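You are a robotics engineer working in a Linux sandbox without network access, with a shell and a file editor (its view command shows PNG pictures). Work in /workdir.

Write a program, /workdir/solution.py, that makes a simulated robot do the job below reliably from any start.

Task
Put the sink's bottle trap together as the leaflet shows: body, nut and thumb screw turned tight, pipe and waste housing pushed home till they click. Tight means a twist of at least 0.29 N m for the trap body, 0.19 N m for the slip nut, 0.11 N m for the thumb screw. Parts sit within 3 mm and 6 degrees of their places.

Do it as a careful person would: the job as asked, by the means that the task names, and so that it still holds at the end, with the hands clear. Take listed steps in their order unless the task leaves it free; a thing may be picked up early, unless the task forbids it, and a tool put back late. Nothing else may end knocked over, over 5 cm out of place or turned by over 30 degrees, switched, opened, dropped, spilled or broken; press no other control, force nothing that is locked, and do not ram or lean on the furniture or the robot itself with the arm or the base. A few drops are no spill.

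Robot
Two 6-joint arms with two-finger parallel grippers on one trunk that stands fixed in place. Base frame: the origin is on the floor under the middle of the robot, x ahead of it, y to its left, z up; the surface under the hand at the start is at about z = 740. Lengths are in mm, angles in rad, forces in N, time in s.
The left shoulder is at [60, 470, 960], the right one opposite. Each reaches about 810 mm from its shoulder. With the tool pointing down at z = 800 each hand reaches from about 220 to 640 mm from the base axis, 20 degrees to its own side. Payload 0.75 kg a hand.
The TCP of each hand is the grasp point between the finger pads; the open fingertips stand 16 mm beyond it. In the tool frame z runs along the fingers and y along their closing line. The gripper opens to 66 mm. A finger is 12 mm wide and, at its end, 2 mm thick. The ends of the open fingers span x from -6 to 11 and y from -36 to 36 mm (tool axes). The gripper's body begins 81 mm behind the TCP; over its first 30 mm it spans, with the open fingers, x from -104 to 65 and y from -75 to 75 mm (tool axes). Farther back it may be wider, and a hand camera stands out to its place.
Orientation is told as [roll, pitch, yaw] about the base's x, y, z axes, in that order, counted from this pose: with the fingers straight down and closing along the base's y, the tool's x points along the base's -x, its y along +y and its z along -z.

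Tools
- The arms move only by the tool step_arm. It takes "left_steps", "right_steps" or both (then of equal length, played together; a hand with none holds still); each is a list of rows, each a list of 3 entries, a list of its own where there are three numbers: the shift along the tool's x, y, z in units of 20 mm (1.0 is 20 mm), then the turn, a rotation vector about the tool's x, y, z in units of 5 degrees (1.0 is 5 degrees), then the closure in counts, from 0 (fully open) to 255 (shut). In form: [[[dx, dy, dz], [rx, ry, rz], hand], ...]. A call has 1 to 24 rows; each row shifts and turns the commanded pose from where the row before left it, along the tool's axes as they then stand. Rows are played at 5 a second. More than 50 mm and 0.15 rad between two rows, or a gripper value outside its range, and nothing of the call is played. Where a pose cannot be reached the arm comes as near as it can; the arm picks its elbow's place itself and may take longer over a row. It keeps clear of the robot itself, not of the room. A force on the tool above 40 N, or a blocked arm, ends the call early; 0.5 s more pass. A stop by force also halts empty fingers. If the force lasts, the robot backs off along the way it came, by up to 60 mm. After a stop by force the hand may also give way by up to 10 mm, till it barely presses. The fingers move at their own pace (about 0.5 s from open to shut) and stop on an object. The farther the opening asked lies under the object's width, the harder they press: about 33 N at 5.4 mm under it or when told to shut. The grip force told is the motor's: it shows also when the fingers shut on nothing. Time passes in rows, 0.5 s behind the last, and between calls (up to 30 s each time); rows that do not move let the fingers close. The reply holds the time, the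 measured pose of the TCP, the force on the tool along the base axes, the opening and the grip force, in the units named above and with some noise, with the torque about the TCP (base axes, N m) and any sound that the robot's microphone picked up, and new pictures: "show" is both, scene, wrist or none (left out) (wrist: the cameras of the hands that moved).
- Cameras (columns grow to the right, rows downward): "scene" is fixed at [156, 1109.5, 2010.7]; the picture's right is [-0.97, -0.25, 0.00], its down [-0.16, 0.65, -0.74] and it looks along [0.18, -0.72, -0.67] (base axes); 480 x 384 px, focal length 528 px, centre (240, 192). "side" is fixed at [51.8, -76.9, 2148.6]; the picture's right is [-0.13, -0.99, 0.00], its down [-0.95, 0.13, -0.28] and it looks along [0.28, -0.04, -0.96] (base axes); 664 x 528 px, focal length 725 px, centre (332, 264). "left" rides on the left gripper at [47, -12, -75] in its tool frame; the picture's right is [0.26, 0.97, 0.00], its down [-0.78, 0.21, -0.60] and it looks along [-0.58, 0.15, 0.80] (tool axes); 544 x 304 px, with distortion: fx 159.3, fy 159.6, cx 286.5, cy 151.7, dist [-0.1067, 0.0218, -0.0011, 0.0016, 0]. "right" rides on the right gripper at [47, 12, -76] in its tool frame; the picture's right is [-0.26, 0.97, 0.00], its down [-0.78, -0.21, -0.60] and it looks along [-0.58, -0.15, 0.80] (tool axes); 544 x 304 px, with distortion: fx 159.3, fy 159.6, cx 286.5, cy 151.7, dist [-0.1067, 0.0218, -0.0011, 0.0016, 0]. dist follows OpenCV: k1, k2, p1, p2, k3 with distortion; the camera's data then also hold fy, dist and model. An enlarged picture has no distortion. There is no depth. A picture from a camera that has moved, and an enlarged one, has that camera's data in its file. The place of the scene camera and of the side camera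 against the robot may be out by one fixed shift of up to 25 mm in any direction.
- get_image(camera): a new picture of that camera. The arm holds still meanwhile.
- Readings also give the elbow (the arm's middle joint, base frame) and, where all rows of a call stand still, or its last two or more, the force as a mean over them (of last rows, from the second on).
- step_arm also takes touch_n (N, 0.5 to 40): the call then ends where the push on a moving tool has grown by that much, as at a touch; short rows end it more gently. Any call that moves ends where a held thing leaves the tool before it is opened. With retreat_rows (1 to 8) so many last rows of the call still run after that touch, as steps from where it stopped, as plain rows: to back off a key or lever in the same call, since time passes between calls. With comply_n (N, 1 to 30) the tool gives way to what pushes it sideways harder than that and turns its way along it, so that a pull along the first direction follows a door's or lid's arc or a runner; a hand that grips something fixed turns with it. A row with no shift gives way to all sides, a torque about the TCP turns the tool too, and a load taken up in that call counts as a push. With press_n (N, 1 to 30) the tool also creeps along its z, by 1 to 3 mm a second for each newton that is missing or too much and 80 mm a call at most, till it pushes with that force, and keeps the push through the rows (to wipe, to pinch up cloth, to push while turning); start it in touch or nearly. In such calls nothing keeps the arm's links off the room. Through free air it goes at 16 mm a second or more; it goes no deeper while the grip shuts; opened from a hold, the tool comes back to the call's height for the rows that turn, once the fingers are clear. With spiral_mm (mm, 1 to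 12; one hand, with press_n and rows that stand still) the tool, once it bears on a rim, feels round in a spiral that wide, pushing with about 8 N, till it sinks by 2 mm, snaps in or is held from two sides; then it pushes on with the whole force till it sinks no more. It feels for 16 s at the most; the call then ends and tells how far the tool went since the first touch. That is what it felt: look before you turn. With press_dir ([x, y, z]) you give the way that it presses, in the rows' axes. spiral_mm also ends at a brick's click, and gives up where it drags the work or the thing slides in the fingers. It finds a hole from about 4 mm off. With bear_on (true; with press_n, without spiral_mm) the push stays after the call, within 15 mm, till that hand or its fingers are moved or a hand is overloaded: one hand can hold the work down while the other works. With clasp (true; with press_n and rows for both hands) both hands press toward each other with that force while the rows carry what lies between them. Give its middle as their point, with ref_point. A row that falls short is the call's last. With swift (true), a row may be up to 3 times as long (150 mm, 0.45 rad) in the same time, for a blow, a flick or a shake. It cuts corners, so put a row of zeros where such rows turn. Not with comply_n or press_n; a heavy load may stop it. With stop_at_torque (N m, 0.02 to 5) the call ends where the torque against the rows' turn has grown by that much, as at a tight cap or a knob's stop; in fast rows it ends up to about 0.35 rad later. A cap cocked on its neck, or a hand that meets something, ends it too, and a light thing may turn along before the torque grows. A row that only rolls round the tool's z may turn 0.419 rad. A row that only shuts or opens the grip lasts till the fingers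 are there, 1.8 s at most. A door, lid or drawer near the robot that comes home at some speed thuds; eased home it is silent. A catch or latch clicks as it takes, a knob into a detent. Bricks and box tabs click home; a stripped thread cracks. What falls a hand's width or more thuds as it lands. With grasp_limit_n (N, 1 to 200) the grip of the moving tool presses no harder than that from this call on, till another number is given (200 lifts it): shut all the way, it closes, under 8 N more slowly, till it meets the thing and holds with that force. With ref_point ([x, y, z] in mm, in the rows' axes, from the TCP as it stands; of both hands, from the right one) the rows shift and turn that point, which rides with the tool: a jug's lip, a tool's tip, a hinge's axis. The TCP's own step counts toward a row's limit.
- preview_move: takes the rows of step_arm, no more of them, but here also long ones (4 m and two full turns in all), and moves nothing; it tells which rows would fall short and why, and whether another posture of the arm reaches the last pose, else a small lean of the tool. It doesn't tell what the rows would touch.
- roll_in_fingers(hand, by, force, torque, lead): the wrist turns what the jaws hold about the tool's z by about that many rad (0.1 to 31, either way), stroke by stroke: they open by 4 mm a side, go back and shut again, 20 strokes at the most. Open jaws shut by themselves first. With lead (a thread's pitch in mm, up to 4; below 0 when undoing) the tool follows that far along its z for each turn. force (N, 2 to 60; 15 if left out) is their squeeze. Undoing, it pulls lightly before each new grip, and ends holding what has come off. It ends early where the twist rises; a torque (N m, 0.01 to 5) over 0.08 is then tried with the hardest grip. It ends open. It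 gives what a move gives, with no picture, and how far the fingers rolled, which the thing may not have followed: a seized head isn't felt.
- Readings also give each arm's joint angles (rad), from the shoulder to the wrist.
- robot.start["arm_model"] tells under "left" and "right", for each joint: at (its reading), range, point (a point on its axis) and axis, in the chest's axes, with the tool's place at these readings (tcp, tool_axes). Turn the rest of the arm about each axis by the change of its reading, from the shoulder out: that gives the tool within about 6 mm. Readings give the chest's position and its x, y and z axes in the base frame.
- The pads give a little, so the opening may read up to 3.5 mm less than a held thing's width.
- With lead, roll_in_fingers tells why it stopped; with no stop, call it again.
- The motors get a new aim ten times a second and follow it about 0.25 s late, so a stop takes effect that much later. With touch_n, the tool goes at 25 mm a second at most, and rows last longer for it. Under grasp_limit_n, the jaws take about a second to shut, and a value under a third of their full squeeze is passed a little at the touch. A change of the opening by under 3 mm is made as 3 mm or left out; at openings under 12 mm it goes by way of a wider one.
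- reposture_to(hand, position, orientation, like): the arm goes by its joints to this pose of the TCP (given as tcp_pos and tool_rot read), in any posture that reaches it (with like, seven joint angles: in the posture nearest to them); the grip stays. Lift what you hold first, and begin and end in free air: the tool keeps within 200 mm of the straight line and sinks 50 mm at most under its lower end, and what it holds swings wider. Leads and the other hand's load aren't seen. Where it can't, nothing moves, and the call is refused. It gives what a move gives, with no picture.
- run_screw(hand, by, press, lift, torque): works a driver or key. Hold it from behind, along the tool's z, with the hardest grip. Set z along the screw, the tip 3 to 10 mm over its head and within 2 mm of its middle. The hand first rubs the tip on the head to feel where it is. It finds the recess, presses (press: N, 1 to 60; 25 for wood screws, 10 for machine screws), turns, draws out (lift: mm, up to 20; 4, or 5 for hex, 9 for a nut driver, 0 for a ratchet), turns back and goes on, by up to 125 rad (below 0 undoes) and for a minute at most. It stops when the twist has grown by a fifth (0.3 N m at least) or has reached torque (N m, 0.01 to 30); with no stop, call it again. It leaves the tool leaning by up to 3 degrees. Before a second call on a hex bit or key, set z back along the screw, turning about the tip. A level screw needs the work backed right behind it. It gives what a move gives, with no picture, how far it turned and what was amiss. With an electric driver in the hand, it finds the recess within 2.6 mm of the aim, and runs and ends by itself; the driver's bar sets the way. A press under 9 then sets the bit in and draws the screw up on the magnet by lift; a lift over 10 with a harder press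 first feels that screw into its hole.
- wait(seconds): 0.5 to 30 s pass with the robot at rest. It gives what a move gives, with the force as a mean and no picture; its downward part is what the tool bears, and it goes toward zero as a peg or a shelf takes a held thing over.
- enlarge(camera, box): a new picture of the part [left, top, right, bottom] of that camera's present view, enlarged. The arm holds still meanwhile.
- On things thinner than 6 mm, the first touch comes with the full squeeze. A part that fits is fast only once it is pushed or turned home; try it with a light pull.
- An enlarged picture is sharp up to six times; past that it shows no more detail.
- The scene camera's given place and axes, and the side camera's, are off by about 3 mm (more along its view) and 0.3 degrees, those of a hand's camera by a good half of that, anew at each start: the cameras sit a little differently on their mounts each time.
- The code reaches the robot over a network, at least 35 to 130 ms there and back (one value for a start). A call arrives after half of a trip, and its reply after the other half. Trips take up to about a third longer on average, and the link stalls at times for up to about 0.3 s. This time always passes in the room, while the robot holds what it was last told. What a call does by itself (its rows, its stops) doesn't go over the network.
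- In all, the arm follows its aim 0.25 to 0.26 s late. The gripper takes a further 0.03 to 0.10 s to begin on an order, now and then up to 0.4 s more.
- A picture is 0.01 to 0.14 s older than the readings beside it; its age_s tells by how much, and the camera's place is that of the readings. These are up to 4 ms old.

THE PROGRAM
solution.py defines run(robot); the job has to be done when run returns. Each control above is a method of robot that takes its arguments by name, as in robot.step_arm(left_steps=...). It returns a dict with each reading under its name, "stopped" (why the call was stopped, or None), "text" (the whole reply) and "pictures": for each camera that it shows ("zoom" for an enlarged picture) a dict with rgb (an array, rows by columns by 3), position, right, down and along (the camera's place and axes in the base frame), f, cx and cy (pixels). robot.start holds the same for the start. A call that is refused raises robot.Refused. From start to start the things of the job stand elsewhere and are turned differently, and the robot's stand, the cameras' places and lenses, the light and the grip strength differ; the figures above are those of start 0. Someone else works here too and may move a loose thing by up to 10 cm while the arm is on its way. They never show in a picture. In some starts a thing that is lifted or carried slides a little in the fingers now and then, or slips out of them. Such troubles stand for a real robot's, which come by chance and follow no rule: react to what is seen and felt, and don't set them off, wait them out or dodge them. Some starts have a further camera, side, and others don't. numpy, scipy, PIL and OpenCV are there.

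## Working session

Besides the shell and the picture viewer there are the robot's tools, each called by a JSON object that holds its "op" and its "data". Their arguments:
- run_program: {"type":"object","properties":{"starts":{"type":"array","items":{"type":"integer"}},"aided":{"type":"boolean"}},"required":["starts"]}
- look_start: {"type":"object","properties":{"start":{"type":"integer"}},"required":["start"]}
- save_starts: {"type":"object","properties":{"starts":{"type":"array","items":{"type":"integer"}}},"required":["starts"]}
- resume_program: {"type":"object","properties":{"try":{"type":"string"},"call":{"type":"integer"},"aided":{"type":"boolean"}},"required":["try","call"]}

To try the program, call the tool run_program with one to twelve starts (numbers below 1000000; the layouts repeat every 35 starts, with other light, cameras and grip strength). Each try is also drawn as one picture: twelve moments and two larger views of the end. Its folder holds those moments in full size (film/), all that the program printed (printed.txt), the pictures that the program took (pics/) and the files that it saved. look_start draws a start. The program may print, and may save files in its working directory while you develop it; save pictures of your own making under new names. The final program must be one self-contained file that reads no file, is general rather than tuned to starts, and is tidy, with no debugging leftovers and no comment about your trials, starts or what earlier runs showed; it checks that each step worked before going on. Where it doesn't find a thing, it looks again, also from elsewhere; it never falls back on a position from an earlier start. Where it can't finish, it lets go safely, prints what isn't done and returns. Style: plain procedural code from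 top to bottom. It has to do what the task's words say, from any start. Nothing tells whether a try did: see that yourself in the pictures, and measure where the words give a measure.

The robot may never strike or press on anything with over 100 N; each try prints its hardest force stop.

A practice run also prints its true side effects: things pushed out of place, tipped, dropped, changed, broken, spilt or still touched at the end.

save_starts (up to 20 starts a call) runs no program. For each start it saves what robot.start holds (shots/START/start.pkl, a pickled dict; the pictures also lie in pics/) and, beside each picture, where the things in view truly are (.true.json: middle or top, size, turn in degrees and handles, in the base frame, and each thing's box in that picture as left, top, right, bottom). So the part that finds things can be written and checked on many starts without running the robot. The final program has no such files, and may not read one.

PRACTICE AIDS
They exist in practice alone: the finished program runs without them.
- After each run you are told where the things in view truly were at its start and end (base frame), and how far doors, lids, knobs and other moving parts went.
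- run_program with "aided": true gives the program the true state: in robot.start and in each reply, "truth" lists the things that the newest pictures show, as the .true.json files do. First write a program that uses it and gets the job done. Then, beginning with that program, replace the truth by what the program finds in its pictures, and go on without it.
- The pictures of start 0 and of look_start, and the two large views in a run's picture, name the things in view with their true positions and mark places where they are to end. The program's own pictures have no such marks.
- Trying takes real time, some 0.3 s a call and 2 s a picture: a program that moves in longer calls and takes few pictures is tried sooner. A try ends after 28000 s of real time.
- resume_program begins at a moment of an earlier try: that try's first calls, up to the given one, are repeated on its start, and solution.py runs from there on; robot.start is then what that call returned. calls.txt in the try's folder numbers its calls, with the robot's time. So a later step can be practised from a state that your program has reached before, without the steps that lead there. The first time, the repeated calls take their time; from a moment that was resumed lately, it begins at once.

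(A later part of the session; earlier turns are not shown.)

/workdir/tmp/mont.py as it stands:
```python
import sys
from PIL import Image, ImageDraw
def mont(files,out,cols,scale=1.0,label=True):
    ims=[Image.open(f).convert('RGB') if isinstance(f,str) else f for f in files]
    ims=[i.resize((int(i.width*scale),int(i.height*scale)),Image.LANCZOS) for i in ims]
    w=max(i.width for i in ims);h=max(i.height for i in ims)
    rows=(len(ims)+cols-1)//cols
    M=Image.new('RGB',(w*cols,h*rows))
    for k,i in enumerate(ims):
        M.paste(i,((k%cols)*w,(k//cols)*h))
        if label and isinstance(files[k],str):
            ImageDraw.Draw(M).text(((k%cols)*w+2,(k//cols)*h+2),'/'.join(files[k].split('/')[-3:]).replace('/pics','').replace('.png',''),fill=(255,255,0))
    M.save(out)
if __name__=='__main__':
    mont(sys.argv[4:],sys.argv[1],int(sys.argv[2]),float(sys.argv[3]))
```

```bash
cd /workdir; cat src/3a_vision.py src/3b_finding.py
```

```text
# ---------------------------------------------------------------- pictures

def picture_pose(picture):
    return frame(rot(rotvec(np.c_[picture["right"], picture["down"], picture["along"]])), picture["position"])


def snapshot(hand, box):
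    """An enlarged picture of a hand camera, with the arms' joints at that moment."""
    picture = state.robot.enlarge(camera=hand, box=[int(v) for v in box])["pictures"]["zoom"]
    state.joints[hand] = joints_near(hand, state.joints[hand], picture_pose(picture) @ inv(state.mount[hand]), .03)
    return Record(hand=hand, joints=dict(state.joints), widths=dict(state.width), rgb=np.asarray(picture["rgb"]),
                  f=picture["f"], centre=np.array([picture["cx"], picture["cy"]]), maps={})


def box_around(hand, points):
    """The part of a hand camera's picture that holds these points of the room."""
    lens = state.lens[hand]
    seen = apply(inv(tool_pose(hand) @ camera_mount(hand)), points)
    flat = np.clip(seen[:, :2] / np.maximum(seen[:, 2:], 10), -2, 2)
    r2 = (flat ** 2).sum(1, keepdims=True)
    pixels = lens["f"] * flat * (1 + lens["dist"][0] * r2 + lens["dist"][1] * r2 ** 2) + [lens["cx"], lens["cy"]]
    size = np.array(np.shape(lens["rgb"])[1::-1])
    span = size * np.clip((np.ptp(pixels, axis=0) / size).max(), 1 / 6, 1)
    corner = np.clip((pixels.min(0) + pixels.max(0) - span) / 2, 0, size - span)
    return np.r_[corner, corner + span]


def project(view, points):
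    return view.f * points[..., :2] / points[..., 2:] + view.centre


def edge_normals(view, points, ways):
    along = unit(project(view, points + .1 * ways) - project(view, points))
    return np.c_[along[:, 1], -along[:, 0]]


def pixel_effect(view, points, normals, about):
    """How far each point's image moves along its normal for a twist of the thing."""
    push = view.f / points[:, 2:] * np.c_[normals, -(normals * points[:, :2]).sum(1) / points[:, 2]]
    return np.c_[push, np.cross(points - about, push)]


def in_picture(view, points):
    pixels = project(view, points)
    return ((pixels > 2) & (pixels < np.array(view.rgb.shape[1::-1]) - 3)).all(1) & (points[:, 2] > 10)


def in_glare(view, points):
    """Which points fall where sunlight has burnt the picture out."""
    if "glare" not in view.maps:
        view.maps["glare"] = cv2.erode(view.rgb.min(2), np.ones((7, 7))) > 238
    columns, rows = np.round(project(view, points)).astype(int).T
    return view.maps["glare"][rows, columns]


def unhidden(view, points, others=()):
    """Which points (camera frame) are not behind a finger, the other arm or another thing."""
    to_camera = inv(tool_pose(view.hand, view.joints[view.hand]) @ camera_mount(view.hand))
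    free = np.ones(len(points), bool)
    for hand in HANDS:
        for corners in finger_points(view.widths[hand]):
            planes = ConvexHull(apply(to_camera @ tool_pose(hand, view.joints[hand]), corners)).equations
            slope = points @ planes[:, :3].T + 1e-9
            cut = (1.2 - planes[:, 3]) / slope
            free &= np.where(slope < 0, cut, 0).max(1) > np.where(slope > 0, cut, 1).min(1)
    centres, radii = arm_balls(OTHER[view.hand], view.joints[OTHER[view.hand]], 0)
    centres, ways = apply(to_camera, centres[radii > 10]), unit(points)
    along = np.clip(ways @ centres.T, 0, norm(points, axis=1, keepdims=True))
    free &= (norm(along[..., None] * ways[:, None] - centres, axis=2) > radii[radii > 10]).all(1)
    for other in others:
        pose = expected_view(other, view)[0]
        middle = apply(pose, other.shape.middle)
        if len(points) and norm(np.cross(ways, middle), axis=1).min() < other.shape.size:
            hits = ray_hits(other.shape, apply(inv(pose), points), -ways @ pose[:3, :3])
            free &= ~((hits > 1) & (hits < norm(points, axis=1, keepdims=True))).any(1)
    return free


PAD = 200


def edge_maps(view, scale):
    """The picture's edges at a smaller scale, one padded map for each of twelve directions."""
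    if scale not in view.maps:
        small = cv2.resize(view.rgb, None, fx=scale, fy=scale, interpolation=cv2.INTER_AREA)
        small = cv2.GaussianBlur(small.astype(np.float32), (0, 0), .6)
        gx, gy = cv2.Scharr(small, -1, 1, 0) / 32, cv2.Scharr(small, -1, 0, 1) / 32
        a, b = (gx * gx - gy * gy).sum(2), (2 * gx * gy).sum(2)
        strength = np.hypot(a, b) / (.35 + small.mean(2) / 150) ** 2
        strength, way = strength / (strength + 36), np.arctan2(b, a)
        maps = [strength * (np.maximum(np.cos(way - k * PI / 6), 0) ** 4 - .15) for k in range(12)]
        view.maps[scale] = np.array([np.pad(cv2.GaussianBlur(m, (0, 0), 1), PAD) for m in maps], np.float32)
    return view.maps[scale]


def shift_scores(view, scale, points, ways, weights, radius):
    """How well an outline matches the picture's edges at each shift up to radius (scaled pixels)."""
    maps = edge_maps(view, scale)
    windows = np.lib.stride_tricks.sliding_window_view(maps, (2 * radius + 1,) * 2, axis=(1, 2))
    normals = edge_normals(view, points, ways)
    way = np.round(np.arctan2(normals[:, 1], normals[:, 0]) * 12 / PI).astype(int) % 12
    corner = np.round((project(view, points) + .5) * scale - .5).astype(int) + PAD - radius
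    corner = np.clip(corner, 0, np.array(windows.shape[2:0:-1]) - 1)
    return np.tensordot(weights.astype(np.float32), windows[way, corner[:, 1], corner[:, 0]], 1) / weights.sum()


def clear_outline(view, shape, pose, gap, others):
    points, ways, weights = outline(shape, pose, gap)
    keep = in_picture(view, points) & unhidden(view, points, others)
    keep[keep] = ~in_glare(view, points[keep])
    return points[keep], ways[keep], weights[keep], weights[keep].sum() / weights.sum()


def rough_fit(view, shape, pose, cov, others):
    """Searches the poses that the belief allows for the one whose outline matches best."""
    middle = apply(pose, shape.middle)
    points, ways, weights, _ = clear_outline(view, shape, pose, 2.5, others)
    if len(points) < 12:
        return pose
    scale = min(1.0, round(1.4 * middle[2] / view.f, 2))
    effect = scale * np.array([pixel_effect(view, points, np.tile(n, (len(points), 1)), middle) for n in np.eye(2)])
    slide = effect.mean(1)
    slide_cov = slide @ cov @ slide.T + .01 * np.eye(2)
    per_slide = cov @ slide.T @ np.linalg.inv(slide_cov)
    rest = np.linalg.cholesky(cov - per_slide @ slide @ cov + 1e-10 * np.eye(6))
    across = scale * pixel_effect(view, points, edge_normals(view, points, ways), middle)
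    _, sizes, modes = np.linalg.svd(across @ rest / np.sqrt(len(points)), full_matrices=False)
    radius = int(np.clip(3 * np.sqrt(slide_cov.diagonal().max()), 1, 70))
    slides = np.stack(np.meshgrid(*[np.arange(-radius, radius + 1)] * 2), -1)
    penalty = ((slides @ np.linalg.inv(slide_cov)) * slides).sum(2)
    counts = [min(int(2.2 * size + .3), most) for size, most in zip(sizes, (5, 2, 1))]
    best = (-np.inf, pose)
    for amounts in itertools.product(*[np.arange(-n, n + 1) * 2.6 / (n + .5) for n in counts]):
        twist = rest @ (amounts @ modes[:3])
        move = twisted(np.eye(4), twist, middle)
        scores = shift_scores(view, scale, apply(move, points), ways @ move[:3, :3].T, weights, radius)
        scores = scores - .004 * (penalty + np.dot(amounts, amounts))
        if scores.max() > best[0]:
            best = (scores.max(), twisted(pose, twist + per_slide @ slides.reshape(-1, 2)[scores.argmax()], middle))
    return best[1]


def edges_across(image, pixels, normals, span):
    """The four strongest edges on a line across each outline point: offsets and strengths."""
    steps = np.arange(-span - 1.5, span + 1.6, .5)
    colours = 0
    for aside in (-1.5, 0, 1.5):
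        start = pixels + aside * np.c_[-normals[:, 1], normals[:, 0]]
        at = (start[:, None] + steps[:, None] * normals[:, None]).astype(np.float32)
        colours = colours + cv2.remap(image, at[..., 0], at[..., 1], cv2.INTER_CUBIC, borderMode=cv2.BORDER_REPLICATE) / 3
    contrast = norm(colours[:, 2:] - colours[:, :-2], axis=2) / (.35 + colours[:, 1:-1].mean(2) / 150)
    a, b, c = contrast[:, :-2], contrast[:, 1:-1], contrast[:, 2:]
    peaks = np.where((b > a) & (b >= c), b, 0)
    offsets = steps[2:-2] + np.clip(.25 * (a - c) / np.minimum(a - 2 * b + c, -1e-6), -1, 1)
    order = np.argsort(-peaks, 1)[:, :4]
    return np.take_along_axis(offsets, order, 1), np.take_along_axis(peaks, order, 1)


def match(view, thing, others=()):
    """Fits the thing's outline to a picture. The result's support is the share of it found as edges."""
    shape = thing.shape
    expected, by_arms, by_own = expected_view(thing, view)
    by_arms = by_arms - by_own @ thing.gain
    sight = apply(expected, shape.middle)
    noise = np.diag([.12] * 3 + [.012] * 3) ** 2
    noise[:3, :3] += np.outer(sight, sight) * (.2 / shape.size) ** 2
    cov = by_arms @ state.errors_cov @ by_arms.T + by_own @ thing.cov @ by_own.T + 4 * noise
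    belief = np.linalg.inv(cov)
    pose = rough_fit(view, shape, expected, cov, others)
    if norm(pose_gap(shape, pose, expected) * np.repeat([1, shape.size], 3)) > 4:
        pose = rough_fit(view, shape, pose, np.linalg.inv(belief + np.diag([.1] * 3 + [100] * 3)), others)
    image = cv2.GaussianBlur(view.rgb.astype(np.float32), (0, 0), .7)
    zoom = view.f / sight[2]
    result = Record(hand=view.hand, joints=view.joints, support=0, share=0, age=0, pose=pose, surprise=0)
    for slack in (.6 * zoom + .5, .3 * zoom + .6, .15 * zoom + .6, .05 * zoom + .65, .05 * zoom + .65):
        points, ways, weights, result.share = clear_outline(view, shape, pose, 1, others)
        if len(points) < 30:
            return result
        middle = apply(pose, shape.middle)
        normals = edge_normals(view, points, ways)
        offsets, strengths = edges_across(image, project(view, points), normals, int(3 * slack + 2))
        quality = strengths ** 2 / (strengths ** 2 + 36) * np.sqrt(strengths / (strengths[:, :1] + 1e-6))
        effect = pixel_effect(view, points, normals, middle)
        moved, twist = pose_gap(shape, pose, expected), np.zeros(6)
        for _ in range(8):
            odds = quality * np.exp(-.5 * ((offsets - (effect @ twist)[:, None]) / slack) ** 2)
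            odds *= weights[:, None] / (odds.sum(1, keepdims=True) + .15)
            normal, pull = effect.T * odds.sum(1) @ effect / 4, effect.T @ (odds * offsets).sum(1) / 4
            twist = np.linalg.solve(normal + belief, pull - belief @ moved)
        result.pose, pose = pose, twisted(pose, twist, middle)
    result.offset = np.linalg.solve(normal + np.diag([1e-4] * 3 + [1] * 3), pull)
    result.weight = np.linalg.solve(np.eye(6) + normal @ noise, normal)
    by_direction = np.linalg.solve(normals.T * weights @ normals + np.eye(2), normals.T * odds.sum(1) @ normals)
    result.support = min(odds.sum() / weights.sum(), np.linalg.eigvals(by_direction).real.min() + .1)
    result.surprise = (moved + twist) @ belief @ (moved + twist)
    return result


# ---------------------------------------------------------------- finding parts in a picture

# The leans of its axis (degrees) at which a part comes to rest; the first is how it is laid out.
RESTS = {"bowl": (0, 180, 84), "seal": (0, 18), "body": (91, 0, 180), "washer": (0, 23), "nut": (0, 180, 90),
         "pipe": (87.4, 0, 180), "housing": (0, 180, 72, 90), "gasket": (0, 18), "strainer": (0, 180, 38, 160),
         "screw": (90, 180, 68)}
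RINGS = ("seal", "washer", "gasket")
PEG_HEIGHT = 10.0


def resting_poses(shape, lean, level):
    """The part's poses at rest over the origin, in steps of yaw."""
    steps = max(1, int(max(shape.size, 32) * np.sin(lean)))
    for roll in (1.31, -1.31) if steps > 1 and shape.hull[:, 0].max() > 40 else (0,):
        for yaw in np.arange(steps) * 2 * PI / steps:
            turn = rot(Z * yaw) @ rot(Y * lean) @ rot(Z * roll)
            yield frame(turn, np.r_[-(turn @ shape.middle)[:2], level - (shape.hull @ turn[2]).min()])


def from_above(view):
    """The picture redrawn as if its camera looked straight down, at two pixels to the mm."""
    camera = tool_pose(view.hand, view.joints[view.hand]) @ camera_mount(view.hand)
    above = frame(pointing(0), camera[:3, 3])
    height = camera[2, 3] - BOARD_TOP - 15
    lens = np.array([[view.f, 0, view.centre[0]], [0, view.f, view.centre[1]], [0, 0, 1]])
    warp = np.diag([2 * height, 2 * height, 1]) @ (inv(above) @ camera)[:3, :3] @ np.linalg.inv(lens)
    rows, columns = view.rgb.shape[:2]
    corners = np.array([[0, 0, 1], [columns, 0, 1], [0, rows, 1], [columns, rows, 1]]) @ warp.T
    corners = np.clip(corners[:, :2] / np.maximum(corners[:, 2:], .05), -1000, 1000)
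    low = corners.min(0)
    warp = np.array([[1, 0, -low[0]], [0, 1, -low[1]], [0, 0, 1]]) @ warp
    rgb = cv2.warpPerspective(view.rgb, warp, (np.ptp(corners, axis=0) + 9).astype(int).tolist(),
                              borderMode=cv2.BORDER_REPLICATE)
    return Record(rgb=rgb, f=2 * height, centre=-low, maps={}, pose=above, to_view=inv(camera) @ above)


def busy_spots(view, top):
    """Places on the table where edges of many directions meet, as they do on a part."""
    maps = np.maximum(edge_maps(top, .35)[:, PAD:-PAD, PAD:-PAD], 0)
    busy = np.sort([cv2.GaussianBlur(m, (0, 0), 13) for m in maps], axis=0)[:8].mean(0)
    rows, columns = np.nonzero((busy == cv2.dilate(busy, np.ones((25, 25)))) & (busy > .0025))
    points = np.c_[np.c_[columns, rows] / .35 - top.centre, np.full(len(rows), top.f)] / 2
    seen = apply(top.to_view, points)
    spots = apply(top.pose, points)[in_picture(view, seen) & unhidden(view, seen)]
    return spots[(spots[:, 0] > 170) & (spots[:, 0] < 780) & (np.abs(spots[:, 1]) < 680)]


def tints(rgb):
    """Redness and yellowness of colours, free of their brightness."""
    light = np.log(rgb + 8.0)
    return light[..., :2] - light[..., 1:]


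def wood_tint(views):
    """The board's tint in a camera, by which that camera's colour cast is allowed for."""
    tint = tints(np.array([view.rgb[::4, ::4] for view in views])).reshape(-1, 2)
    warmth = tint @ [.5, .85]
    return np.median(tint[warmth > np.percentile(warmth, 90) - .2], 0)


def coloured_like(name, hand, rgb):
    """Which of these pixels have the colour of the part or of paper."""
    red, yellow = np.moveaxis(tints(rgb) - state.wood[hand], -1, 0)
    cool, crimson = -(1.05 * red + 1.75 * yellow), red - .55 * yellow
    light, burnt = np.log(rgb.mean(-1) + 8), rgb.min(-1) > 225
    if name == "seal":
        return (light < np.percentile(light, 65) - .55) & (cool < 1.9) & (crimson < .2)
    if name == "washer":
        return cool > 1.9
    if name == "gasket":
        return crimson > .17
    if name == "screw":
        return (yellow > .15) & (crimson < -.13)
    if name == "paper":
        return (np.abs(cool - .95) < .3) & (np.abs(crimson) < .07) & ~burnt
    return (cool > .55) & (cool < 2) & (crimson < .17) | burnt


def colour_match(name, view, shape, pose):
    """From 0 to 1: the part's colour inside its outline, none in its bore, and no leaflet round it."""
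    middle = apply(pose, shape.middle)
    across = unit(np.cross(middle, X))
    grid = np.linspace(-1.3, 1.3, 27) * shape.size
    points = (middle + grid[:, None, None] * across + grid[:, None] * unit(np.cross(middle, across))).reshape(-1, 3)
    points = points[in_picture(view, points) & unhidden(view, points)]
    inside = np.isfinite(ray_hits(shape, apply(inv(pose), points), unit(points) @ pose[:3, :3])).any(1)
    pixels = np.round(project(view, points)).astype(int)
    sides = ConvexHull(project(view, apply(pose, shape.hull))).equations
    outside = (pixels @ sides[:, :2].T + sides[:, 2]).max(1) > -1
    if inside.sum() < 5 or outside.sum() < 5:
        return 0
    rgb = view.rgb[pixels[:, 1], pixels[:, 0]]
    like = coloured_like(name, view.hand, rgb)
    bore = ~inside & ~outside
    merit = like[inside].mean() * (1 - .6 * like[bore].sum() / (bore.sum() + 15))
    return merit * (1 - .8 * coloured_like("paper", view.hand, rgb)[outside].mean())


def best_rests(top, name, lean, spot):
    """The few resting poses near a spot whose outlines match the edges best, with their scores."""
    shape = state.shapes[name]
    scale, radius = (.35, 26) if shape.size > 25 else (.6, 40)
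    scored = []
    for pose in resting_poses(shape, np.radians(lean), BOARD_TOP + PEG_HEIGHT * (name in state.on_pegs)):
        pose = inv(top.pose) @ shift(spot * [1, 1, 0]) @ pose
        scores = shift_scores(top, scale, *outline(shape, pose, shape.size / 10), radius)
        row, column = np.unravel_index(scores.argmax(), scores.shape)
        scored.append((scores.max(), shift(np.r_[column - radius, row - radius, 0] / (2 * scale)) @ pose))
    return sorted(scored, key=lambda pair: -pair[0])[:3]


def candidates(view, wanted, spots=None):
    """Likely poses in one picture for the wanted parts, {name: leans}, at given spots or anywhere."""
    top = from_above(view)
    spots = busy_spots(view, top) if spots is None else spots
    found = []
    for name, leans in wanted.items():
        shape = state.shapes[name]
        colour = cv2.blur(coloured_like(name, view.hand, top.rgb[::4, ::4]).astype(np.float32), (35, 35))
        bests = []
        for spot, lean in itertools.product(spots, leans):
            pixel = project(top, apply(inv(top.pose), spot)).astype(int) // 4
            column, row = np.clip(pixel, 0, np.array(colour.shape[::-1]) - 1)
            if colour[row, column] > (.15 if shape.size > 40 else .015):
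                bests += [(score * colour_match(name, view, shape, top.to_view @ pose), top.pose @ pose)
                          for score, pose in best_rests(top, name, lean, spot)]
        for score, pose in sorted(bests, key=lambda pair: -pair[0])[:5 + len(leans) // 3]:
            sway = .03 if len(leans) < 5 else .1
            thing = new_thing(name, pose, [3, 3, 6, sway, sway, .12])
            _, by_arms, by_own = expected_view(thing, view)
            thing.gain = np.linalg.solve(by_own, by_arms)
            sighting = match(view, thing) if score > .03 else None
            if sighting and sighting.share > .5:
                seen = top.pose @ inv(top.to_view) @ sighting.pose
                merit = sighting.support ** 2 * colour_match(name, view, shape, sighting.pose) * sighting.share ** .3
                found.append(Record(name=name, pose=seen, place=apply(seen, shape.middle), merit=merit, sighting=sighting))
    view.maps = {}
    return sorted(found, key=lambda candidate: -candidate.merit)
```

```bash
cd /workdir; cat src/5_looking.py; cat runs/064_start0/o.txt | cut -c1-200; cat runs/064_start0/moves.txt | cut -c1-150
```

```text
# ---------------------------------------------------------------- looking

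# Views of a part: the turn of the line of sight from the arm's bearing, its tilt and the hand's roll.
VIEWS_ROUND = ((0, .3, 0), (.6, .7, 1.3), (-.6, .7, -1.3), (0, .1, -2.5), (1.3, .9, 0), (-1.3, .9, 0), (PI, .3, 2.3))
NUDGED = [5, 5, 1, .02, .02, .1]
SLID = [2, 1, 3, .04, .12, .08]
PINCHED = [2, 2, 3, .15, .15, .1]


def viewing_pose(hand, target, distance, yaw, tilt, spin, inward=.15):
    """The tool pose from which its camera sees the target past the fingers, looking along yaw and tilt."""
    camera = camera_mount(hand)[:3, 3]
    sight = unit(Z - inward * unit(camera * [1, 1, 0]))
    turn = pointing(yaw, tilt, spin) @ rot(unit(np.cross(sight, Z)) * angle(sight, Z))
    return frame(turn, target - turn @ (camera + distance * sight))


def nearer_hand(place):
    return "left" if place[1] > 0 else "right"


def overview(hand, place):
    """A picture from high above of about 450 by 230 mm of the table round a place."""
    target = np.r_[place[:2], BOARD_TOP]
    for tilt in np.arange(0, 1, .1):
        yaw = bearing(hand, target)
        joints = joints_for(hand, viewing_pose(hand, target, 400, yaw, tilt, yaw + .26 * SIDE[hand], .06))
        if joints is not None and clearance(hand, joints, spare=movable(hand)) > 30:
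            travel(hand, joints)
            return snapshot(hand, [170, 0, 404, 131])
    raise Trouble("a part of the table cannot be seen from above")


def face(hand, target, wish, distance=180):
    """Brings the hand's camera to the free place nearest to the wished view of a point."""
    offsets = sorted(itertools.product(range(-4, 5), range(-3, 5), range(-3, 4), range(4)), key=norm)
    for offset in offsets:
        turn, tilt, spin, farther = np.r_[wish, distance] + np.multiply(offset, [.3, .15, .5, 25])
        joints = joints_for(hand, viewing_pose(hand, target, farther, bearing(hand, target) + turn, tilt, spin))
        if joints is not None and joints[4] > 0 and clearance(hand, joints, spare=movable(hand)) > 28:
            return travel(hand, joints)
    raise Trouble("a part cannot be looked at closely")


def picture_of(hand, place, radius):
    return snapshot(hand, box_around(hand, place + radius * np.vstack([np.eye(3), -np.eye(3)])))


def picture_with(hand, names, margin=10):
    points = np.vstack([apply(pose_of(state.things[name]), state.things[name].shape.hull) for name in names])
    return snapshot(hand, box_around(hand, np.vstack([points + margin * way for way in (X, -X, Y, -Y)])))


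def loosen(name, spread):
    """Starts a new belief about a thing that may have been moved by about this much."""
    thing = state.things[name]
    state.things[name] = new_thing(name, own_pose(thing), spread, thing.hand)


def fits(sighting):
    return sighting.support > .62 and sighting.share > .2 and sighting.surprise < 30


def sight(view, name, spread=None, guesses=()):
    """Tells whether the picture shows the thing where it is believed, or within spread of that or of a guess.
    Keeps what it shows."""
    thing = state.things[name]
    others = [other for other in state.things.values() if other is not thing]
    sighting = match(view, thing, others)
    for pose in [own_pose(thing), *guesses] if spread is not None else ():
        moved = new_thing(name, pose, spread, thing.hand)
        second = match(view, moved, others)
        if fits(second) and (not fits(sighting) or second.support > sighting.support + .03):
            thing, sighting = moved, second
    if fits(sighting):
        state.things[name] = thing
        add_sighting(thing, sighting)
    return fits(sighting)


def askew(pose, lean, offset):
    """The pose shifted by offset and tipped by lean toward each of eight sides."""
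    return [pose @ frame(rot(lean * np.cross(Z, way)), offset * way) for way in map(heading, np.arange(8) * PI / 4)]


def set_level(thing):
    """A part found standing on the board or the table stands level there, which tells the arms' tilt."""
    pose = own_pose(thing)
    for level in [BOARD_TOP + PEG_HEIGHT] if thing.name in state.on_pegs else [BOARD_TOP, TABLE_TOP]:
        if angle(pose[:3, 2], Z) < .05 and abs(pose[2, 3] - level) < (15 if thing.name in state.on_pegs else 4):
            upright = frame(rot(np.cross(pose[:3, 2], Z)) @ pose[:3, :3], np.r_[pose[:2, 3], level])
            thing.guess, thing.pivot = upright, apply(upright, thing.shape.middle)
            thing.twist, thing.spread = pose_gap(thing.shape, pose, upright), np.array([30, 30, .5, .01, .01, .2])
            adjust()


def identify(hand, place, names, views=2):
    """Looks closely at a place from several sides and keeps whichever of these parts lies there."""
    face(hand, place, VIEWS_ROUND[0], 150 + max(state.shapes[name].size for name in names))
    view = picture_of(hand, place, 35 + max(state.shapes[name].size for name in names))
    spots = [place + 25 * heading(k * PI / 2) for k in range(4)] if views > 2 else [place]
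    for leans in (RESTS, dict.fromkeys(names, range(0, 181, 15))):
        found = [c for c in candidates(view, {name: leans[name] for name in names}, spots)
                 if c.merit > .2 and c.sighting.support > .67 and (views > 2 or is_vacant(c))]
        if found:
            break
    else:
        return False
    best = max(found, key=lambda c: c.merit * c.sighting.support ** 6)
    thing = state.things[best.name] = new_thing(best.name, best.pose, [30, 30, 30, .3, .3, .3])
    add_sighting(thing, best.sighting)
    for wish in VIEWS_ROUND[1:] if len(state.things) % 2 else VIEWS_ROUND[2:0:-1] + VIEWS_ROUND[3:]:
        face(hand, middle_of(thing), wish)
        sight(picture_with(hand, [best.name], 25 if views > 2 else 10), best.name)
        if len(thing.sightings) >= views:
            break
    if len(thing.sightings) < 2:
        state.sighted.pop()
        del state.things[best.name]
        adjust()
        return False
    set_level(thing)
    return True


def is_vacant(candidate):
    """Whether a part could rest at the candidate's pose, in front of the leaflet and not inside another."""
    lowest = apply(candidate.pose, state.shapes[candidate.name].hull)[:, 2].min()
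    x, y, _ = candidate.place
    return (TABLE_TOP - 12 < lowest < BOARD_TOP + 20 and (x < state.leaflet_x + 20 or y < state.leaflet_y)
            and all(norm((middle_of(thing) - candidate.place)[:2]) > 25 for thing in state.things.values()
                    if thing.name in RESTS))


def pick_out(views, names, rests, close_views=2):
    """Goes to the likeliest places in these pictures, best first, till all these parts are identified."""
    wanted = {name: RESTS[name][:rests] for name in names if name not in state.things}
    found = [c for view in views for c in candidates(view, wanted)]
    tried = []
    for c in sorted(found, key=lambda c: -c.merit):
        missing = [name for name in names if name not in state.things]
        if (c.name in missing and c.merit > .08 and len(tried) < 3 + len(wanted) and (close_views > 2 or is_vacant(c))
                and all(norm((c.place - place)[:2]) > 20 for place in tried)):
            tried.append(c.place)
            identify(c.sighting.hand if close_views > 2 else nearer_hand(c.place), c.place, missing, close_views)
    return all(name in state.things for name in names)


def sweep(hand, offset=0):
    """Overviews of this hand's half of the table."""
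    near, far = (40, 300) if hand == "left" else (-170, -430)
    return [overview(hand, np.array(place) + offset) for place in ((330, far), (490, far), (490, near), (330, near))]


def search(names, rests=None, close_views=2, hands=HANDS):
    """Sweeps the table from changing places till these parts are found."""
    for offset in ((-50, 60), (60, -70), (0, 130)):
        if all(name in state.things for name in names):
            return
        pick_out([view for hand in hands for view in sweep(hand, offset)], names, rests, close_views)
    missing = [name for name in names if name not in state.things]
    if missing:
        raise Trouble("cannot find the " + " and the ".join(missing))


def find_again(name):
    """Looks for a part that is not where it was believed: first round that place, then everywhere."""
    state.on_pegs.discard(name)
    if name in state.things:
        place = middle_of(state.things.pop(name))
        if pick_out([overview(nearer_hand(place), place + 60 * way * X) for way in (-1, 1)], [name], None):
            return
    search([name])


def locate_board():
    """Places the board, its pegs and its block by the rings on the pegs."""
    known = np.array([FIXTURES[name + " peg"] for name in RINGS])
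    seen = np.array([middle_of(state.things[name])[:2] for name in RINGS])
    pairs = sorted(itertools.combinations(range(3), 2), key=lambda p: -norm(known[p[0]] - known[p[1]]))
    for i, j in pairs:
        along = (seen[i] - seen[j]) / (known[i] - known[j])[1]
        if abs(norm(along) - 1) < .03 and abs(along[0]) < .1:
            break
    turn = rot(Z * np.arctan2(-along[0], along[1]))
    state.board = frame(turn, np.r_[seen[i] - turn[:2, :2] @ known[i], BOARD_TOP])
    state.leaflet_x, state.leaflet_y = state.board[:2, 3] + [190, -80]
    for name, place in FIXTURES.items():
        state.things[name] = new_thing(name, state.board @ shift([*place, 0]), [5, 5, 1, .005, .005, .03])


def survey():
    """Learns each arm's errors on a coloured ring, then finds the board and all the other parts."""
    views = {}
    for hand in HANDS:
        park(hand)
    for hand, ring in (("left", "washer"), ("right", "gasket")):
        views[hand] = sweep(hand)
        state.wood[hand] = wood_tint(views[hand])
        pick_out(views[hand], [ring], 1, len(VIEWS_ROUND))
        search([ring], 1, len(VIEWS_ROUND), [hand])
    state.leaflet_x, state.leaflet_y = middle_of(state.things["gasket"])[:2] + [250, 50]
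    pick_out(views["left"] + views["right"], list(RESTS), 1)
    search(list(RESTS))
    far_hand = OTHER[state.things["bowl"].sightings[0].hand]
    for wish in VIEWS_ROUND[:2]:
        face(far_hand, middle_of(state.things["bowl"]), wish)
        sight(picture_with(far_hand, ["bowl"], 20), "bowl")
    locate_board()


restored /workdir/runs/063_start0/cp_nutheld.pkl
60 [ 0.14 -0.95 -0.27] 1.358906967479202
#738 l sight ok s0.77 h1.00 x3 s0.77 h1.00 x1 bowl at [319.7  -1.7 752.5] tilt 0.1
#742 l sight ok s0.76 h1.00 x0 s0.76 h1.00 x0 bowl at [319.7  -1.7 752.5] tilt 0.1
#756 r sight ok s0.81 h0.84 x0 s0.80 h0.84 x0 nut at [317.4  -3.1 887.5] tilt 0.3 in hand [ 0.6 -0.8 16.8] axis [  0.5  -0.7 -57.3]
#756 r sight ok s0.74 h0.61 x3 s0.74 h0.61 x1 bowl at [320.5  -5.7 753.6] tilt 0.2
#764 r steer 6 steps HIT rad 1.0 tan -1.0 z 9.0 F [2.7, 3.8, 7.1] reach 533
#770 r sight ok s0.71 h0.87 x2 s0.72 h0.86 x1 nut at [321.1  -5.7 858.4] tilt 3.7
#770 r steer 0 steps ok rad -2.4 tan -0.3 z -9.3 F [0.7, 1.5, 1.1] reach 532
#776 stroke False drag 0.09 -1.19:0.11 0.48:0.41 2.16:0.12 2.64:0.15 w 53.5
#779 r sight ok s0.71 h0.86 x1 s0.71 h0.86 x1 nut at [319.6  -5.9 856.4] tilt 4.7
#779 r steer 0 steps ok rad -1.1 tan -1.1 z -9.1 F [1.5, 3.3, 0.8] reach 531
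   !! 782 stopped in row 11 (right hand): the torque grew by the amount asked
#784 stroke True drag 0.06 -2.24:-0.11 -2.22:0.10 -2.19:0.39 w 53.8
#796 r sight ok s0.69 h0.62 x2 s0.69 h0.62 x2 bowl at [320.9  -6.4 753. ] tilt 0.0
#796 r sight ok s0.69 h0.95 x2 s0.69 h0.95 x1 nut at [321.5  -6.3 856.1] tilt 3.4
#798 r sight ok s0.75 h0.48 x14 s0.73 h0.45 x3 bowl at [321.1  -6.1 754.4] tilt 0.2
#798 r sight ok s0.78 h0.92 x5 s0.78 h0.91 x1 nut at [321.   -6.2 855.2] tilt 1.9
seat [  0.1   0.1 100.7] tilt 1.9 bowl [321.1  -6.1 754.4]
== checkpoint nut call 799 t 1053.5
Traceback (most recent call last):
  File "solution.py", line 1836, in run
    name='pipe';fetch(name);bring_over(name);cp('pipeheld')
                ~~~~~^^^^^^
  File "solution.py", line 1524, in fetch
    raise Trouble(f"the {name} cannot be taken")
<run_path>.Trouble: the pipe cannot be taken

735  l 24 r454.0 t-531.1 z869.6 F -1 0 1.0 Mz -0.01 w 66.0 0.1 q6 -0.19 lag -1 8 -7 -79 -9 34 
736  l 2 r448.4 t-544.6 z865.9 F -1 0 2.7 Mz 0.06 w 66.0 0.0 q6 -0.21 lag -1 10 -8 -6 -8 11 
737  l 5 r468.1 t-554.8 z837.9 F -4 -0 4.1 Mz -0.02 w 66.0 0.0 q6 -0.18 lag 2 7 -1 -2 -5 1 
739  l 1 r475.1 t-559.4 z836.4 F -4 0 4.0 Mz -0.04 w 66.0 0.0 q6 -0.18 lag 1 5 -1 -2 -8 4 
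740  l 1 r481.9 t-560.7 z831.4 F -5 -0 4.4 Mz -0.05 w 66.0 0.1 q6 -0.18 lag 4 6 -3 1 -7 3 
741  l 1 r486.9 t-564.5 z828.0 F -5 -1 4.4 Mz -0.08 w 66.0 0.0 q6 -0.18 lag 5 7 -1 2 -8 4 
743  l 1 r494.4 t-567.8 z826.6 F -5 -0 4.6 Mz -0.11 w 66.0 0.0 q6 -0.18 lag 5 6 -2 1 -8 8 
744  l 1 r501.5 t-571.7 z823.3 F -5 0 4.2 Mz -0.14 w 66.0 0.1 q6 -0.19 lag 3 8 -2 -1 -8 9 
745  l 1 r508.7 t-574.3 z822.1 F -6 0 4.0 Mz -0.11 w 66.0 0.1 q6 -0.19 lag 2 6 0 -2 -8 10 
746  l 1 r516.1 t-576.6 z819.4 F -7 -0 4.2 Mz -0.08 w 66.0 0.0 q6 -0.20 lag 3 7 -1 -1 -7 9 
747  l 1 r523.7 t-581.0 z818.6 F -6 -1 4.5 Mz -0.12 w 66.0 0.1 q6 -0.21 lag 1 5 -2 -2 -5 8 
748  l 1 r530.9 t-583.2 z816.0 F -6 -1 4.7 Mz -0.13 w 66.0 0.1 q6 -0.22 lag 2 5 -2 -1 -5 8 
749  l 1 r533.1 t-583.2 z815.4 F -5 -0 5.1 Mz -0.14 w 66.0 0.1 q6 -0.22 lag 3 5 -5 1 -2 6 
750  l 3 r533.5 t-584.6 z814.3 F -4 -1 3.1 Mz -0.03 w 55.8 4.1 q6 -0.22 lag 0 9 -7 -4 -2 8 grasp_limit_n=3 
751  l 3 r533.8 t-584.5 z814.3 F -4 0 2.3 Mz -0.06 w 55.0 30.7 q6 -0.22 lag -1 9 -8 -3 -1 7 grasp_limit_n=200 
752  r 17 r532.0 t580.4 z935.1 F -14 -0 -2.0 Mz -0.06 w 53.5 29.9 q6 -1.44 lag -6 6 7 -12 1 6 
753  r 3 r536.9 t580.5 z918.7 F 2 -1 2.9 Mz -0.04 w 53.5 29.8 q6 -1.44 lag -6 13 -23 -12 10 4 
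754  r 3 r532.6 t586.2 z906.8 F 5 -1 0.1 Mz -0.08 w 53.5 30.1 q6 -1.45 lag -6 23 -11 -13 1 7 
755  r 3 r533.8 t586.7 z904.4 F 7 -0 0.0 Mz -0.06 w 53.5 30.1 q6 -1.45 lag -6 25 -18 -12 10 9 
757  r 3 r532.4 t587.5 z896.1 F 14 1 0.2 Mz -0.09 w 53.5 30.0 q6 -1.46 lag 4 30 -9 -14 -1 5 
758  r 3 r530.7 t584.3 z891.4 F 16 0 -0.4 Mz 0.01 w 53.5 29.9 q6 -1.46 lag 4 34 -10 -13 1 -3 
759  r 5 r533.6 t582.3 z897.6 F 10 1 0.5 Mz -0.01 w 53.5 30.3 q6 -1.46 lag 2 22 -14 -12 6 -1 
760  r 1 r532.3 t582.3 z890.0 F 9 -0 0.8 Mz 0.06 w 53.5 30.1 q6 -1.46 lag 1 20 -11 -12 4 -3 
761  r 1 r532.9 t582.4 z886.3 F 5 -0 1.4 Mz 0.07 w 53.5 30.3 q6 -1.46 lag 0 14 -12 -13 5 -2 
762  r 1 r531.4 t582.3 z880.4 F 5 -1 1.9 Mz 0.03 w 53.5 30.6 q6 -1.46 lag -2 10 -8 -13 5 -2 
763  r 1 r532.3 t582.4 z878.9 F 2 -1 2.4 Mz 0.09 w 53.5 29.9 q6 -1.46 lag -2 6 -10 -13 4 -2 
764  r 1 r532.4 t582.3 z877.3 F 5 -0 7.1 Mz 0.1 w 53.5 30.5 q6 -1.46 lag -3 5 -14 -14 9 -2 
765  r 24 r533.0 t582.3 z874.3 F -1 -0 10.9 Mz 0.07 w 53.2 30.2 q6 1.87 lag -3 3 -1 -17 -12 -981 press_n=8 
766  r 7 r534.3 t582.0 z873.5 F -1 -0 10.1 Mz 0.13 w 53.2 29.5 q6 2.84 lag -4 5 0 -13 -20 -9 press_n=8 
767  r 4 r533.9 t582.3 z873.5 F -6 -0 3.1 Mz 0.05 w 53.2 29.4 q6 2.85 lag -3 -3 -8 -14 -2 -5 press_n=1 
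768  r 3 r530.9 t582.3 z870.3 F -5 -0 0.8 Mz 0.03 w 66.0 0.1 q6 2.85 lag -3 7 -4 -14 2 -4 grasp_limit_n=200 
769  r 15 r530.4 t582.3 z867.3 F 2 0 1.1 Mz -0.09 w 66.0 0.0 q6 -2.84 lag -3 10 2 -14 -5 14 
771  r 3 r529.6 t583.6 z867.2 F -7 -0 -0.2 Mz 0.0 w 54.5 4.7 q6 -2.85 lag -3 10 2 -9 -1 0 grasp_limit_n=3 
772  r 3 r529.5 t583.6 z867.3 F -6 0 0.2 Mz 0.02 w 53.5 30.3 q6 -2.85 lag -3 10 1 -9 0 0 grasp_limit_n=200 
773  r 24 r530.5 t586.3 z867.3 F 2 0 1.8 Mz 0.11 w 53.5 30.2 q6 -1.19 lag 3 7 -3 -10 3 -3837 stop_at_torque=0.1 
774  r 24 r530.2 t583.7 z866.5 F -1 -1 0.8 Mz 0.41 w 53.5 30.1 q6 0.48 lag -1 9 -3 -12 3 -2173 stop_at_torque=0.1 
775  r 24 r529.0 t580.7 z865.6 F -2 -1 0.3 Mz 0.12 w 53.5 29.8 q6 2.16 lag -5 9 0 -16 6 -491 stop_at_torque=0.1 
776  r 7 r528.8 t581.4 z865.5 F -9 -1 1.8 Mz 0.15 w 53.5 30.5 q6 2.64 lag -4 9 0 -16 7 -6 stop_at_torque=0.1 
777  r 3 r528.9 t582.2 z865.6 F -3 -0 -0.3 Mz 0.09 w 65.5 0.1 q6 2.65 lag -4 9 -1 -13 7 1 grasp_limit_n=200 
778  r 14 r530.6 t583.0 z865.5 F 4 0 0.8 Mz -0.06 w 65.5 0.0 q6 -2.84 lag -3 9 0 -10 -2 14 
780  r 3 r530.7 t583.5 z865.4 F 2 0 1.6 Mz -0.01 w 54.5 3.4 q6 -2.85 lag -3 9 0 -9 -4 2 grasp_limit_n=3 
781  r 3 r530.7 t583.5 z865.4 F -2 -0 0.4 Mz -0.01 w 53.8 29.6 q6 -2.85 lag -2 9 0 -10 -4 2 grasp_limit_n=200 
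782  r 24 r530.5 t585.0 z866.1 F 1 0 0.0 Mz -0.11 w 53.8 30.0 q6 -2.24 lag 1 7 -8 -12 10 -4888 stop_at_torque=0.1 ['stopped in row 11 (right hand): th
783  r 1 r530.3 t585.0 z866.0 F 1 -0 -0.6 Mz 0.1 w 53.8 30.0 q6 -2.22 lag 0 0 1 0 0 -7 
784  r 1 r530.4 t585.1 z866.0 F 0 -1 1.5 Mz 0.39 w 53.8 30.6 q6 -2.19 lag 0 0 1 0 0 -12 
785  r 3 r530.3 t585.0 z866.0 F 2 0 0.3 Mz 0.07 w 65.8 0.1 q6 -2.18 lag 0 -1 1 -1 0 -5 grasp_limit_n=200 
786  r 1 r529.9 t585.4 z866.5 F -4 1 -3.9 Mz -0.04 w 65.8 0.1 q6 -2.18 lag 0 9 12 2 -1 -5 
787  r 1 r529.9 t585.2 z867.7 F -0 -1 -2.2 Mz 0.02 w 65.8 0.1 q6 -2.18 lag 0 13 8 1 4 -5 
788  r 1 r530.6 t585.6 z868.8 F 7 -0 -2.6 Mz -0.01 w 65.8 0.1 q6 -2.18 lag 1 17 7 2 3 -5 
789  r 1 r529.9 t585.7 z871.4 F -0 1 -4.0 Mz -0.07 w 65.8 0.0 q6 -2.18 lag 1 19 12 3 -2 -4 
790  r 1 r529.8 t585.7 z876.3 F -1 1 -4.2 Mz -0.04 w 65.8 0.0 q6 -2.18 lag 2 17 15 2 -3 -3 
791  r 1 r530.3 t585.9 z881.0 F -1 0 -4.4 Mz -0.08 w 65.8 0.2 q6 -2.19 lag 3 17 11 3 2 -3 
792  r 5 r531.0 t585.8 z931.4 F -0 1 -4.5 Mz -0.07 w 65.8 0.0 q6 -2.19 lag 3 16 16 3 -1 -1 
793  l 3 r534.7 t-585.7 z814.0 F 0 1 -0.3 Mz 0.0 w 66.0 0.2 q6 -0.23 lag -3 15 -12 -6 -9 -1 grasp_limit_n=200 
794  l 9 r472.0 t-562.1 z826.4 F 5 0 -6.8 Mz 0.06 w 66.0 0.0 q6 -0.17 lag -11 33 -16 -11 -13 2 
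795  l 6 r445.4 t-547.9 z861.7 F 4 -0 -7.0 Mz 0.0 w 66.0 0.1 q6 -0.21 lag -9 30 -12 -12 -17 12 
797  r 15 r506.0 t512.3 z945.1 F 10 -4 -1.3 Mz 0.09 w 65.8 0.0 q6 -1.88 lag 5 21 -15 -5 10 -4 
799  r 1 r505.9 t512.4 z945.3 F 10 -2 -1.8 Mz 0.13 w 65.8 0.0 q6 -1.88 lag 5 20 -14 -4 10 -4 
```

```bash
cd /workdir; cat tmp/sv.py; python tmp/sv.py runs/064_start0 '756|770|779|796|798' 2 1.3 raw; ls runs/064_start0 runs/064_start0/pics | head -40; cat runs/063_start0/o.txt | cut -c1-170
```

```text
import pickle,sys,re,os
from PIL import Image,ImageDraw
sys.path.insert(0,'/workdir/tmp')
from mont import mont
if os.path.exists('/workdir/tmp/m1.png'): os.remove('/workdir/tmp/m1.png')
V=pickle.load(open(sys.argv[1]+'/views.pkl','rb'))['views'];ims=[]
for i,v in enumerate(V):
    if re.search(sys.argv[2],f"#{v['call']} {v['tag']}"):
        im=Image.fromarray(v['rgb']);d=ImageDraw.Draw(im)
        if len(sys.argv)<6:
            for u in v.get('dots',[]): d.point([tuple(x) for x in u],fill=(0,255,0))
        d.text((2,2),f"{v['call']} {v['hand'][0]} {v['tag']}",fill=(255,255,0));ims.append(im)
mont(ims,'/workdir/tmp/m1.png',int(sys.argv[3]),float(sys.argv[4]))
runs/064_start0:
calls.txt
cp_nut.pkl
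film
film.png
log.pkl
moves.txt
o.txt
pics
printed.txt
solution.py
views.pkl

runs/064_start0/pics:
806_zoom.json
806_zoom.png
810_zoom.json
810_zoom.png
824_zoom.json
824_zoom.png
839_zoom.json
839_zoom.png
848_zoom.json
848_zoom.png
866_zoom.json
866_zoom.png
868_zoom.json
868_zoom.png
restored /workdir/runs/061_start0/cp_w3.pkl
#646 PICK nut left w 55 wall 0 tilt 30 slant 0.00 cost 0.62
#650 l sight ok new s0.24 h1.00 x1 s0.83 h1.00 x5 nut at [550.1 160.  752.1] tilt 0.3
#651 l steer 1 steps ok rad -1.9 tan 2.9 z 0.3 F [11.9, -5.3, -4.5] reach 580
#652 l sight ok s0.84 h1.00 x0 s0.84 h1.00 x0 nut at [550.2 159.9 752. ] tilt 0.3
#662 l steer 10 steps ok rad 0.8 tan -0.1 z 0.1 F [-6.2, 2.8, 3.2] reach 580
#674 l sight ok s0.82 h0.85 x1 s0.82 h0.85 x1 nut at [548.1 161.2 814.6] tilt 0.6 in hand [ 7.7 -0.7 18.2] axis [-28.2   0.3 -49.9]
   width 54.0 29.9
#680 l sight ok s0.83 h0.85 x0 s0.83 h0.85 x0 nut at [ 354.  -131.3  784.6] tilt 0.5 in hand [ 7.7 -0.7 18.2] axis [-28.2   0.3 -49.9]
#692 l steer 11 steps HIT rad 4.1 tan -0.9 z 2.1 F [-4.3, 9.8, 6.8] reach 671
#701 back_off rad [-0.  -1.3 -3.3 -2.9 -0.7  0.4  1.1] tan 1.6
#702 l sight ok s0.84 h1.00 x2 s0.84 h1.00 x1 nut at [ 355.9 -137.2  752.6] tilt 0.2
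#702 PICK nut right w 55 wall 0 tilt 0 slant -0.00 cost 0.17
#708 r sight ok s0.84 h1.00 x6 s0.84 h1.00 x0 nut at [ 355.8 -137.6  751.9] tilt 0.1
#715 r steer 7 steps ok rad 0.0 tan 0.4 z 0.2 F [0.4, 0.1, 3.3] reach 445
#716 r sight ok s0.83 h1.00 x1 s0.83 h1.00 x0 nut at [ 355.7 -137.6  751.8] tilt 0.1
#723 r steer 7 steps ok rad -0.3 tan 0.1 z -0.1 F [0.2, 1.9, 2.1] reach 445
#732 back_off rad [-1.4 -1.9 -2.8 -3.6 -0.9 -0.3  2.6] tan 0.4
#733 r sight ok s0.81 h0.84 x1 s0.81 h0.84 x1 nut at [ 357.5 -136.2  816.5] tilt 0.8 in hand [ 0.5 -0.8 16.9] axis [  0.7  -0.8 -57.3]
   width 53.5 30.2
== checkpoint nutheld call 734 t 943.2
#739 r sight ok s0.79 h0.84 x0 s0.79 h0.84 x0 nut at [318.3  -8.5 892.7] tilt 0.3 in hand [ 0.6 -0.8 16.8] axis [  0.6  -0.8 -57.3]
#739 r sight ok s0.79 h0.65 x3 s0.79 h0.65 x2 bowl at [319.7  -5.1 753.1] tilt 0.1
#751 r steer 10 steps HIT rad 1.8 tan -0.2 z 2.3 F [0.0, -0.4, 7.2] reach 533
#763 back_off rad [-2.3 -2.7 -0.5 -1.5  0.5 -1.3 -3.2 -0.3  1.1] tan 0.4
#767 l sight FAIL s0.61 h0.96 x10 s0.61 h0.96 x10 bowl at [319.9  -3.7 803.8] tilt 0.5 in hand [ -6.9  -2.5 115.4] axis [  2.8   0.3 -57.2]
#768 l sight ok s0.63 h0.93 x11 s0.63 h0.93 x11 bowl at [324.1  14.5 798.2] tilt 7.2 in hand [ 11.5  -3.  121.8] axis [ -4.9   0.8 -57.1]
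#771 l sight ok s0.64 h0.94 x1 s0.64 h0.94 x0 bowl at [324.   14.7 798.8] tilt 7.0 in hand [ 11.5  -3.3 121.8] axis [ -4.6   1.1 -57.1]
#783 r sight ok s0.80 h0.88 x4 s0.77 h0.88 x3 nut at [323.    0.8 906.9] tilt 6.4
#783 r steer 0 steps ok rad 0.0 tan -0.2 z -0.8 F [3.6, 6.4, -1.2] reach 538
#789 stroke False drag 0.02 -1.19:0.16 0.48:0.15 2.15:0.11 2.64:0.18 w 53.0
#792 r sight ok s0.80 h0.89 x3 s0.79 h0.89 x2 nut at [320.7   3.7 905.3] tilt 4.5
#796 r steer 4 steps ok rad 1.2 tan -0.1 z -0.3 F [4.9, 9.3, 1.2] reach 540
#802 stroke False drag 0.08 -1.17:0.11 0.48:0.16 2.16:0.15 2.64:0.14 w 53.0
#805 r sight ok s0.79 h0.89 x2 s0.79 h0.90 x1 nut at [320.1   6.3 902.7] tilt 3.3
#812 r steer 7 steps ok rad -2.2 tan -0.4 z -2.4 F [4.3, 9.4, 2.4] reach 542
#818 stroke False drag 0.06 -1.19:0.13 0.48:0.16 2.15:0.14 2.64:0.12 w 53.5
#821 r sight ok s0.75 h0.84 x2 s0.69 h0.83 x2 nut at [319.    5.2 898.7] tilt 3.9
#821 r steer 0 steps ok rad -3.8 tan -1.9 z 0.2 F [-1.5, -2.8, -0.6] reach 541
   !! 825 step_arm stopped in row 13 (right hand): the torque grew by the amount asked; the commanded pose is now the measured one ['stopped in row 13 (right hand): the t
#826 stroke True drag 0.08 -1.19:0.14 -0.36:-0.29 -0.35:0.37 w 53.2
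#829 r sight ok s0.72 h0.94 x3 s0.72 h0.94 x2 nut at [314.7  -0.  897.2] tilt 6.1
#832 r steer 3 steps ok rad 2.7 tan 0.2 z -0.8 F [3.3, 7.7, 1.2] reach 533
#846 r steer 9 steps HIT rad 0.6 tan -0.4 z 8.4 F [0.6, 2.6, 5.9] reach 532
   !! 858 step_arm None ["left hand out of reach, approached as far as the arm can: row 13 (row 13: the arm can't take that pose from this posture; short by 5.0 mm and 0.
Traceback (most recent call last):
  File "solution.py", line 1824, in run
    screw_on(name,110,3,.19,13.5)
    ~~~~~~~~^^^^^^^^^^^^^^^^^^^^^
  File "solution.py", line 1691, in screw_on
    finish(name, home, lift)
    ~~~~~~^^^^^^^^^^^^^^^^^^
  File "solution.py", line 1704, in finish
    park(HELPER)
    ~~~~^^^^^^^^
  File "solution.py", line 911, in park
    travel(hand, PARKED[hand])
    ~~~~~~^^^^^^^^^^^^^^^^^^^^
  File "solution.py", line 906, in travel
    raise Trouble(f"the {hand} arm was stopped: {state.reply['stopped']}")
<run_path>.Trouble: the left arm was stopped: None
```

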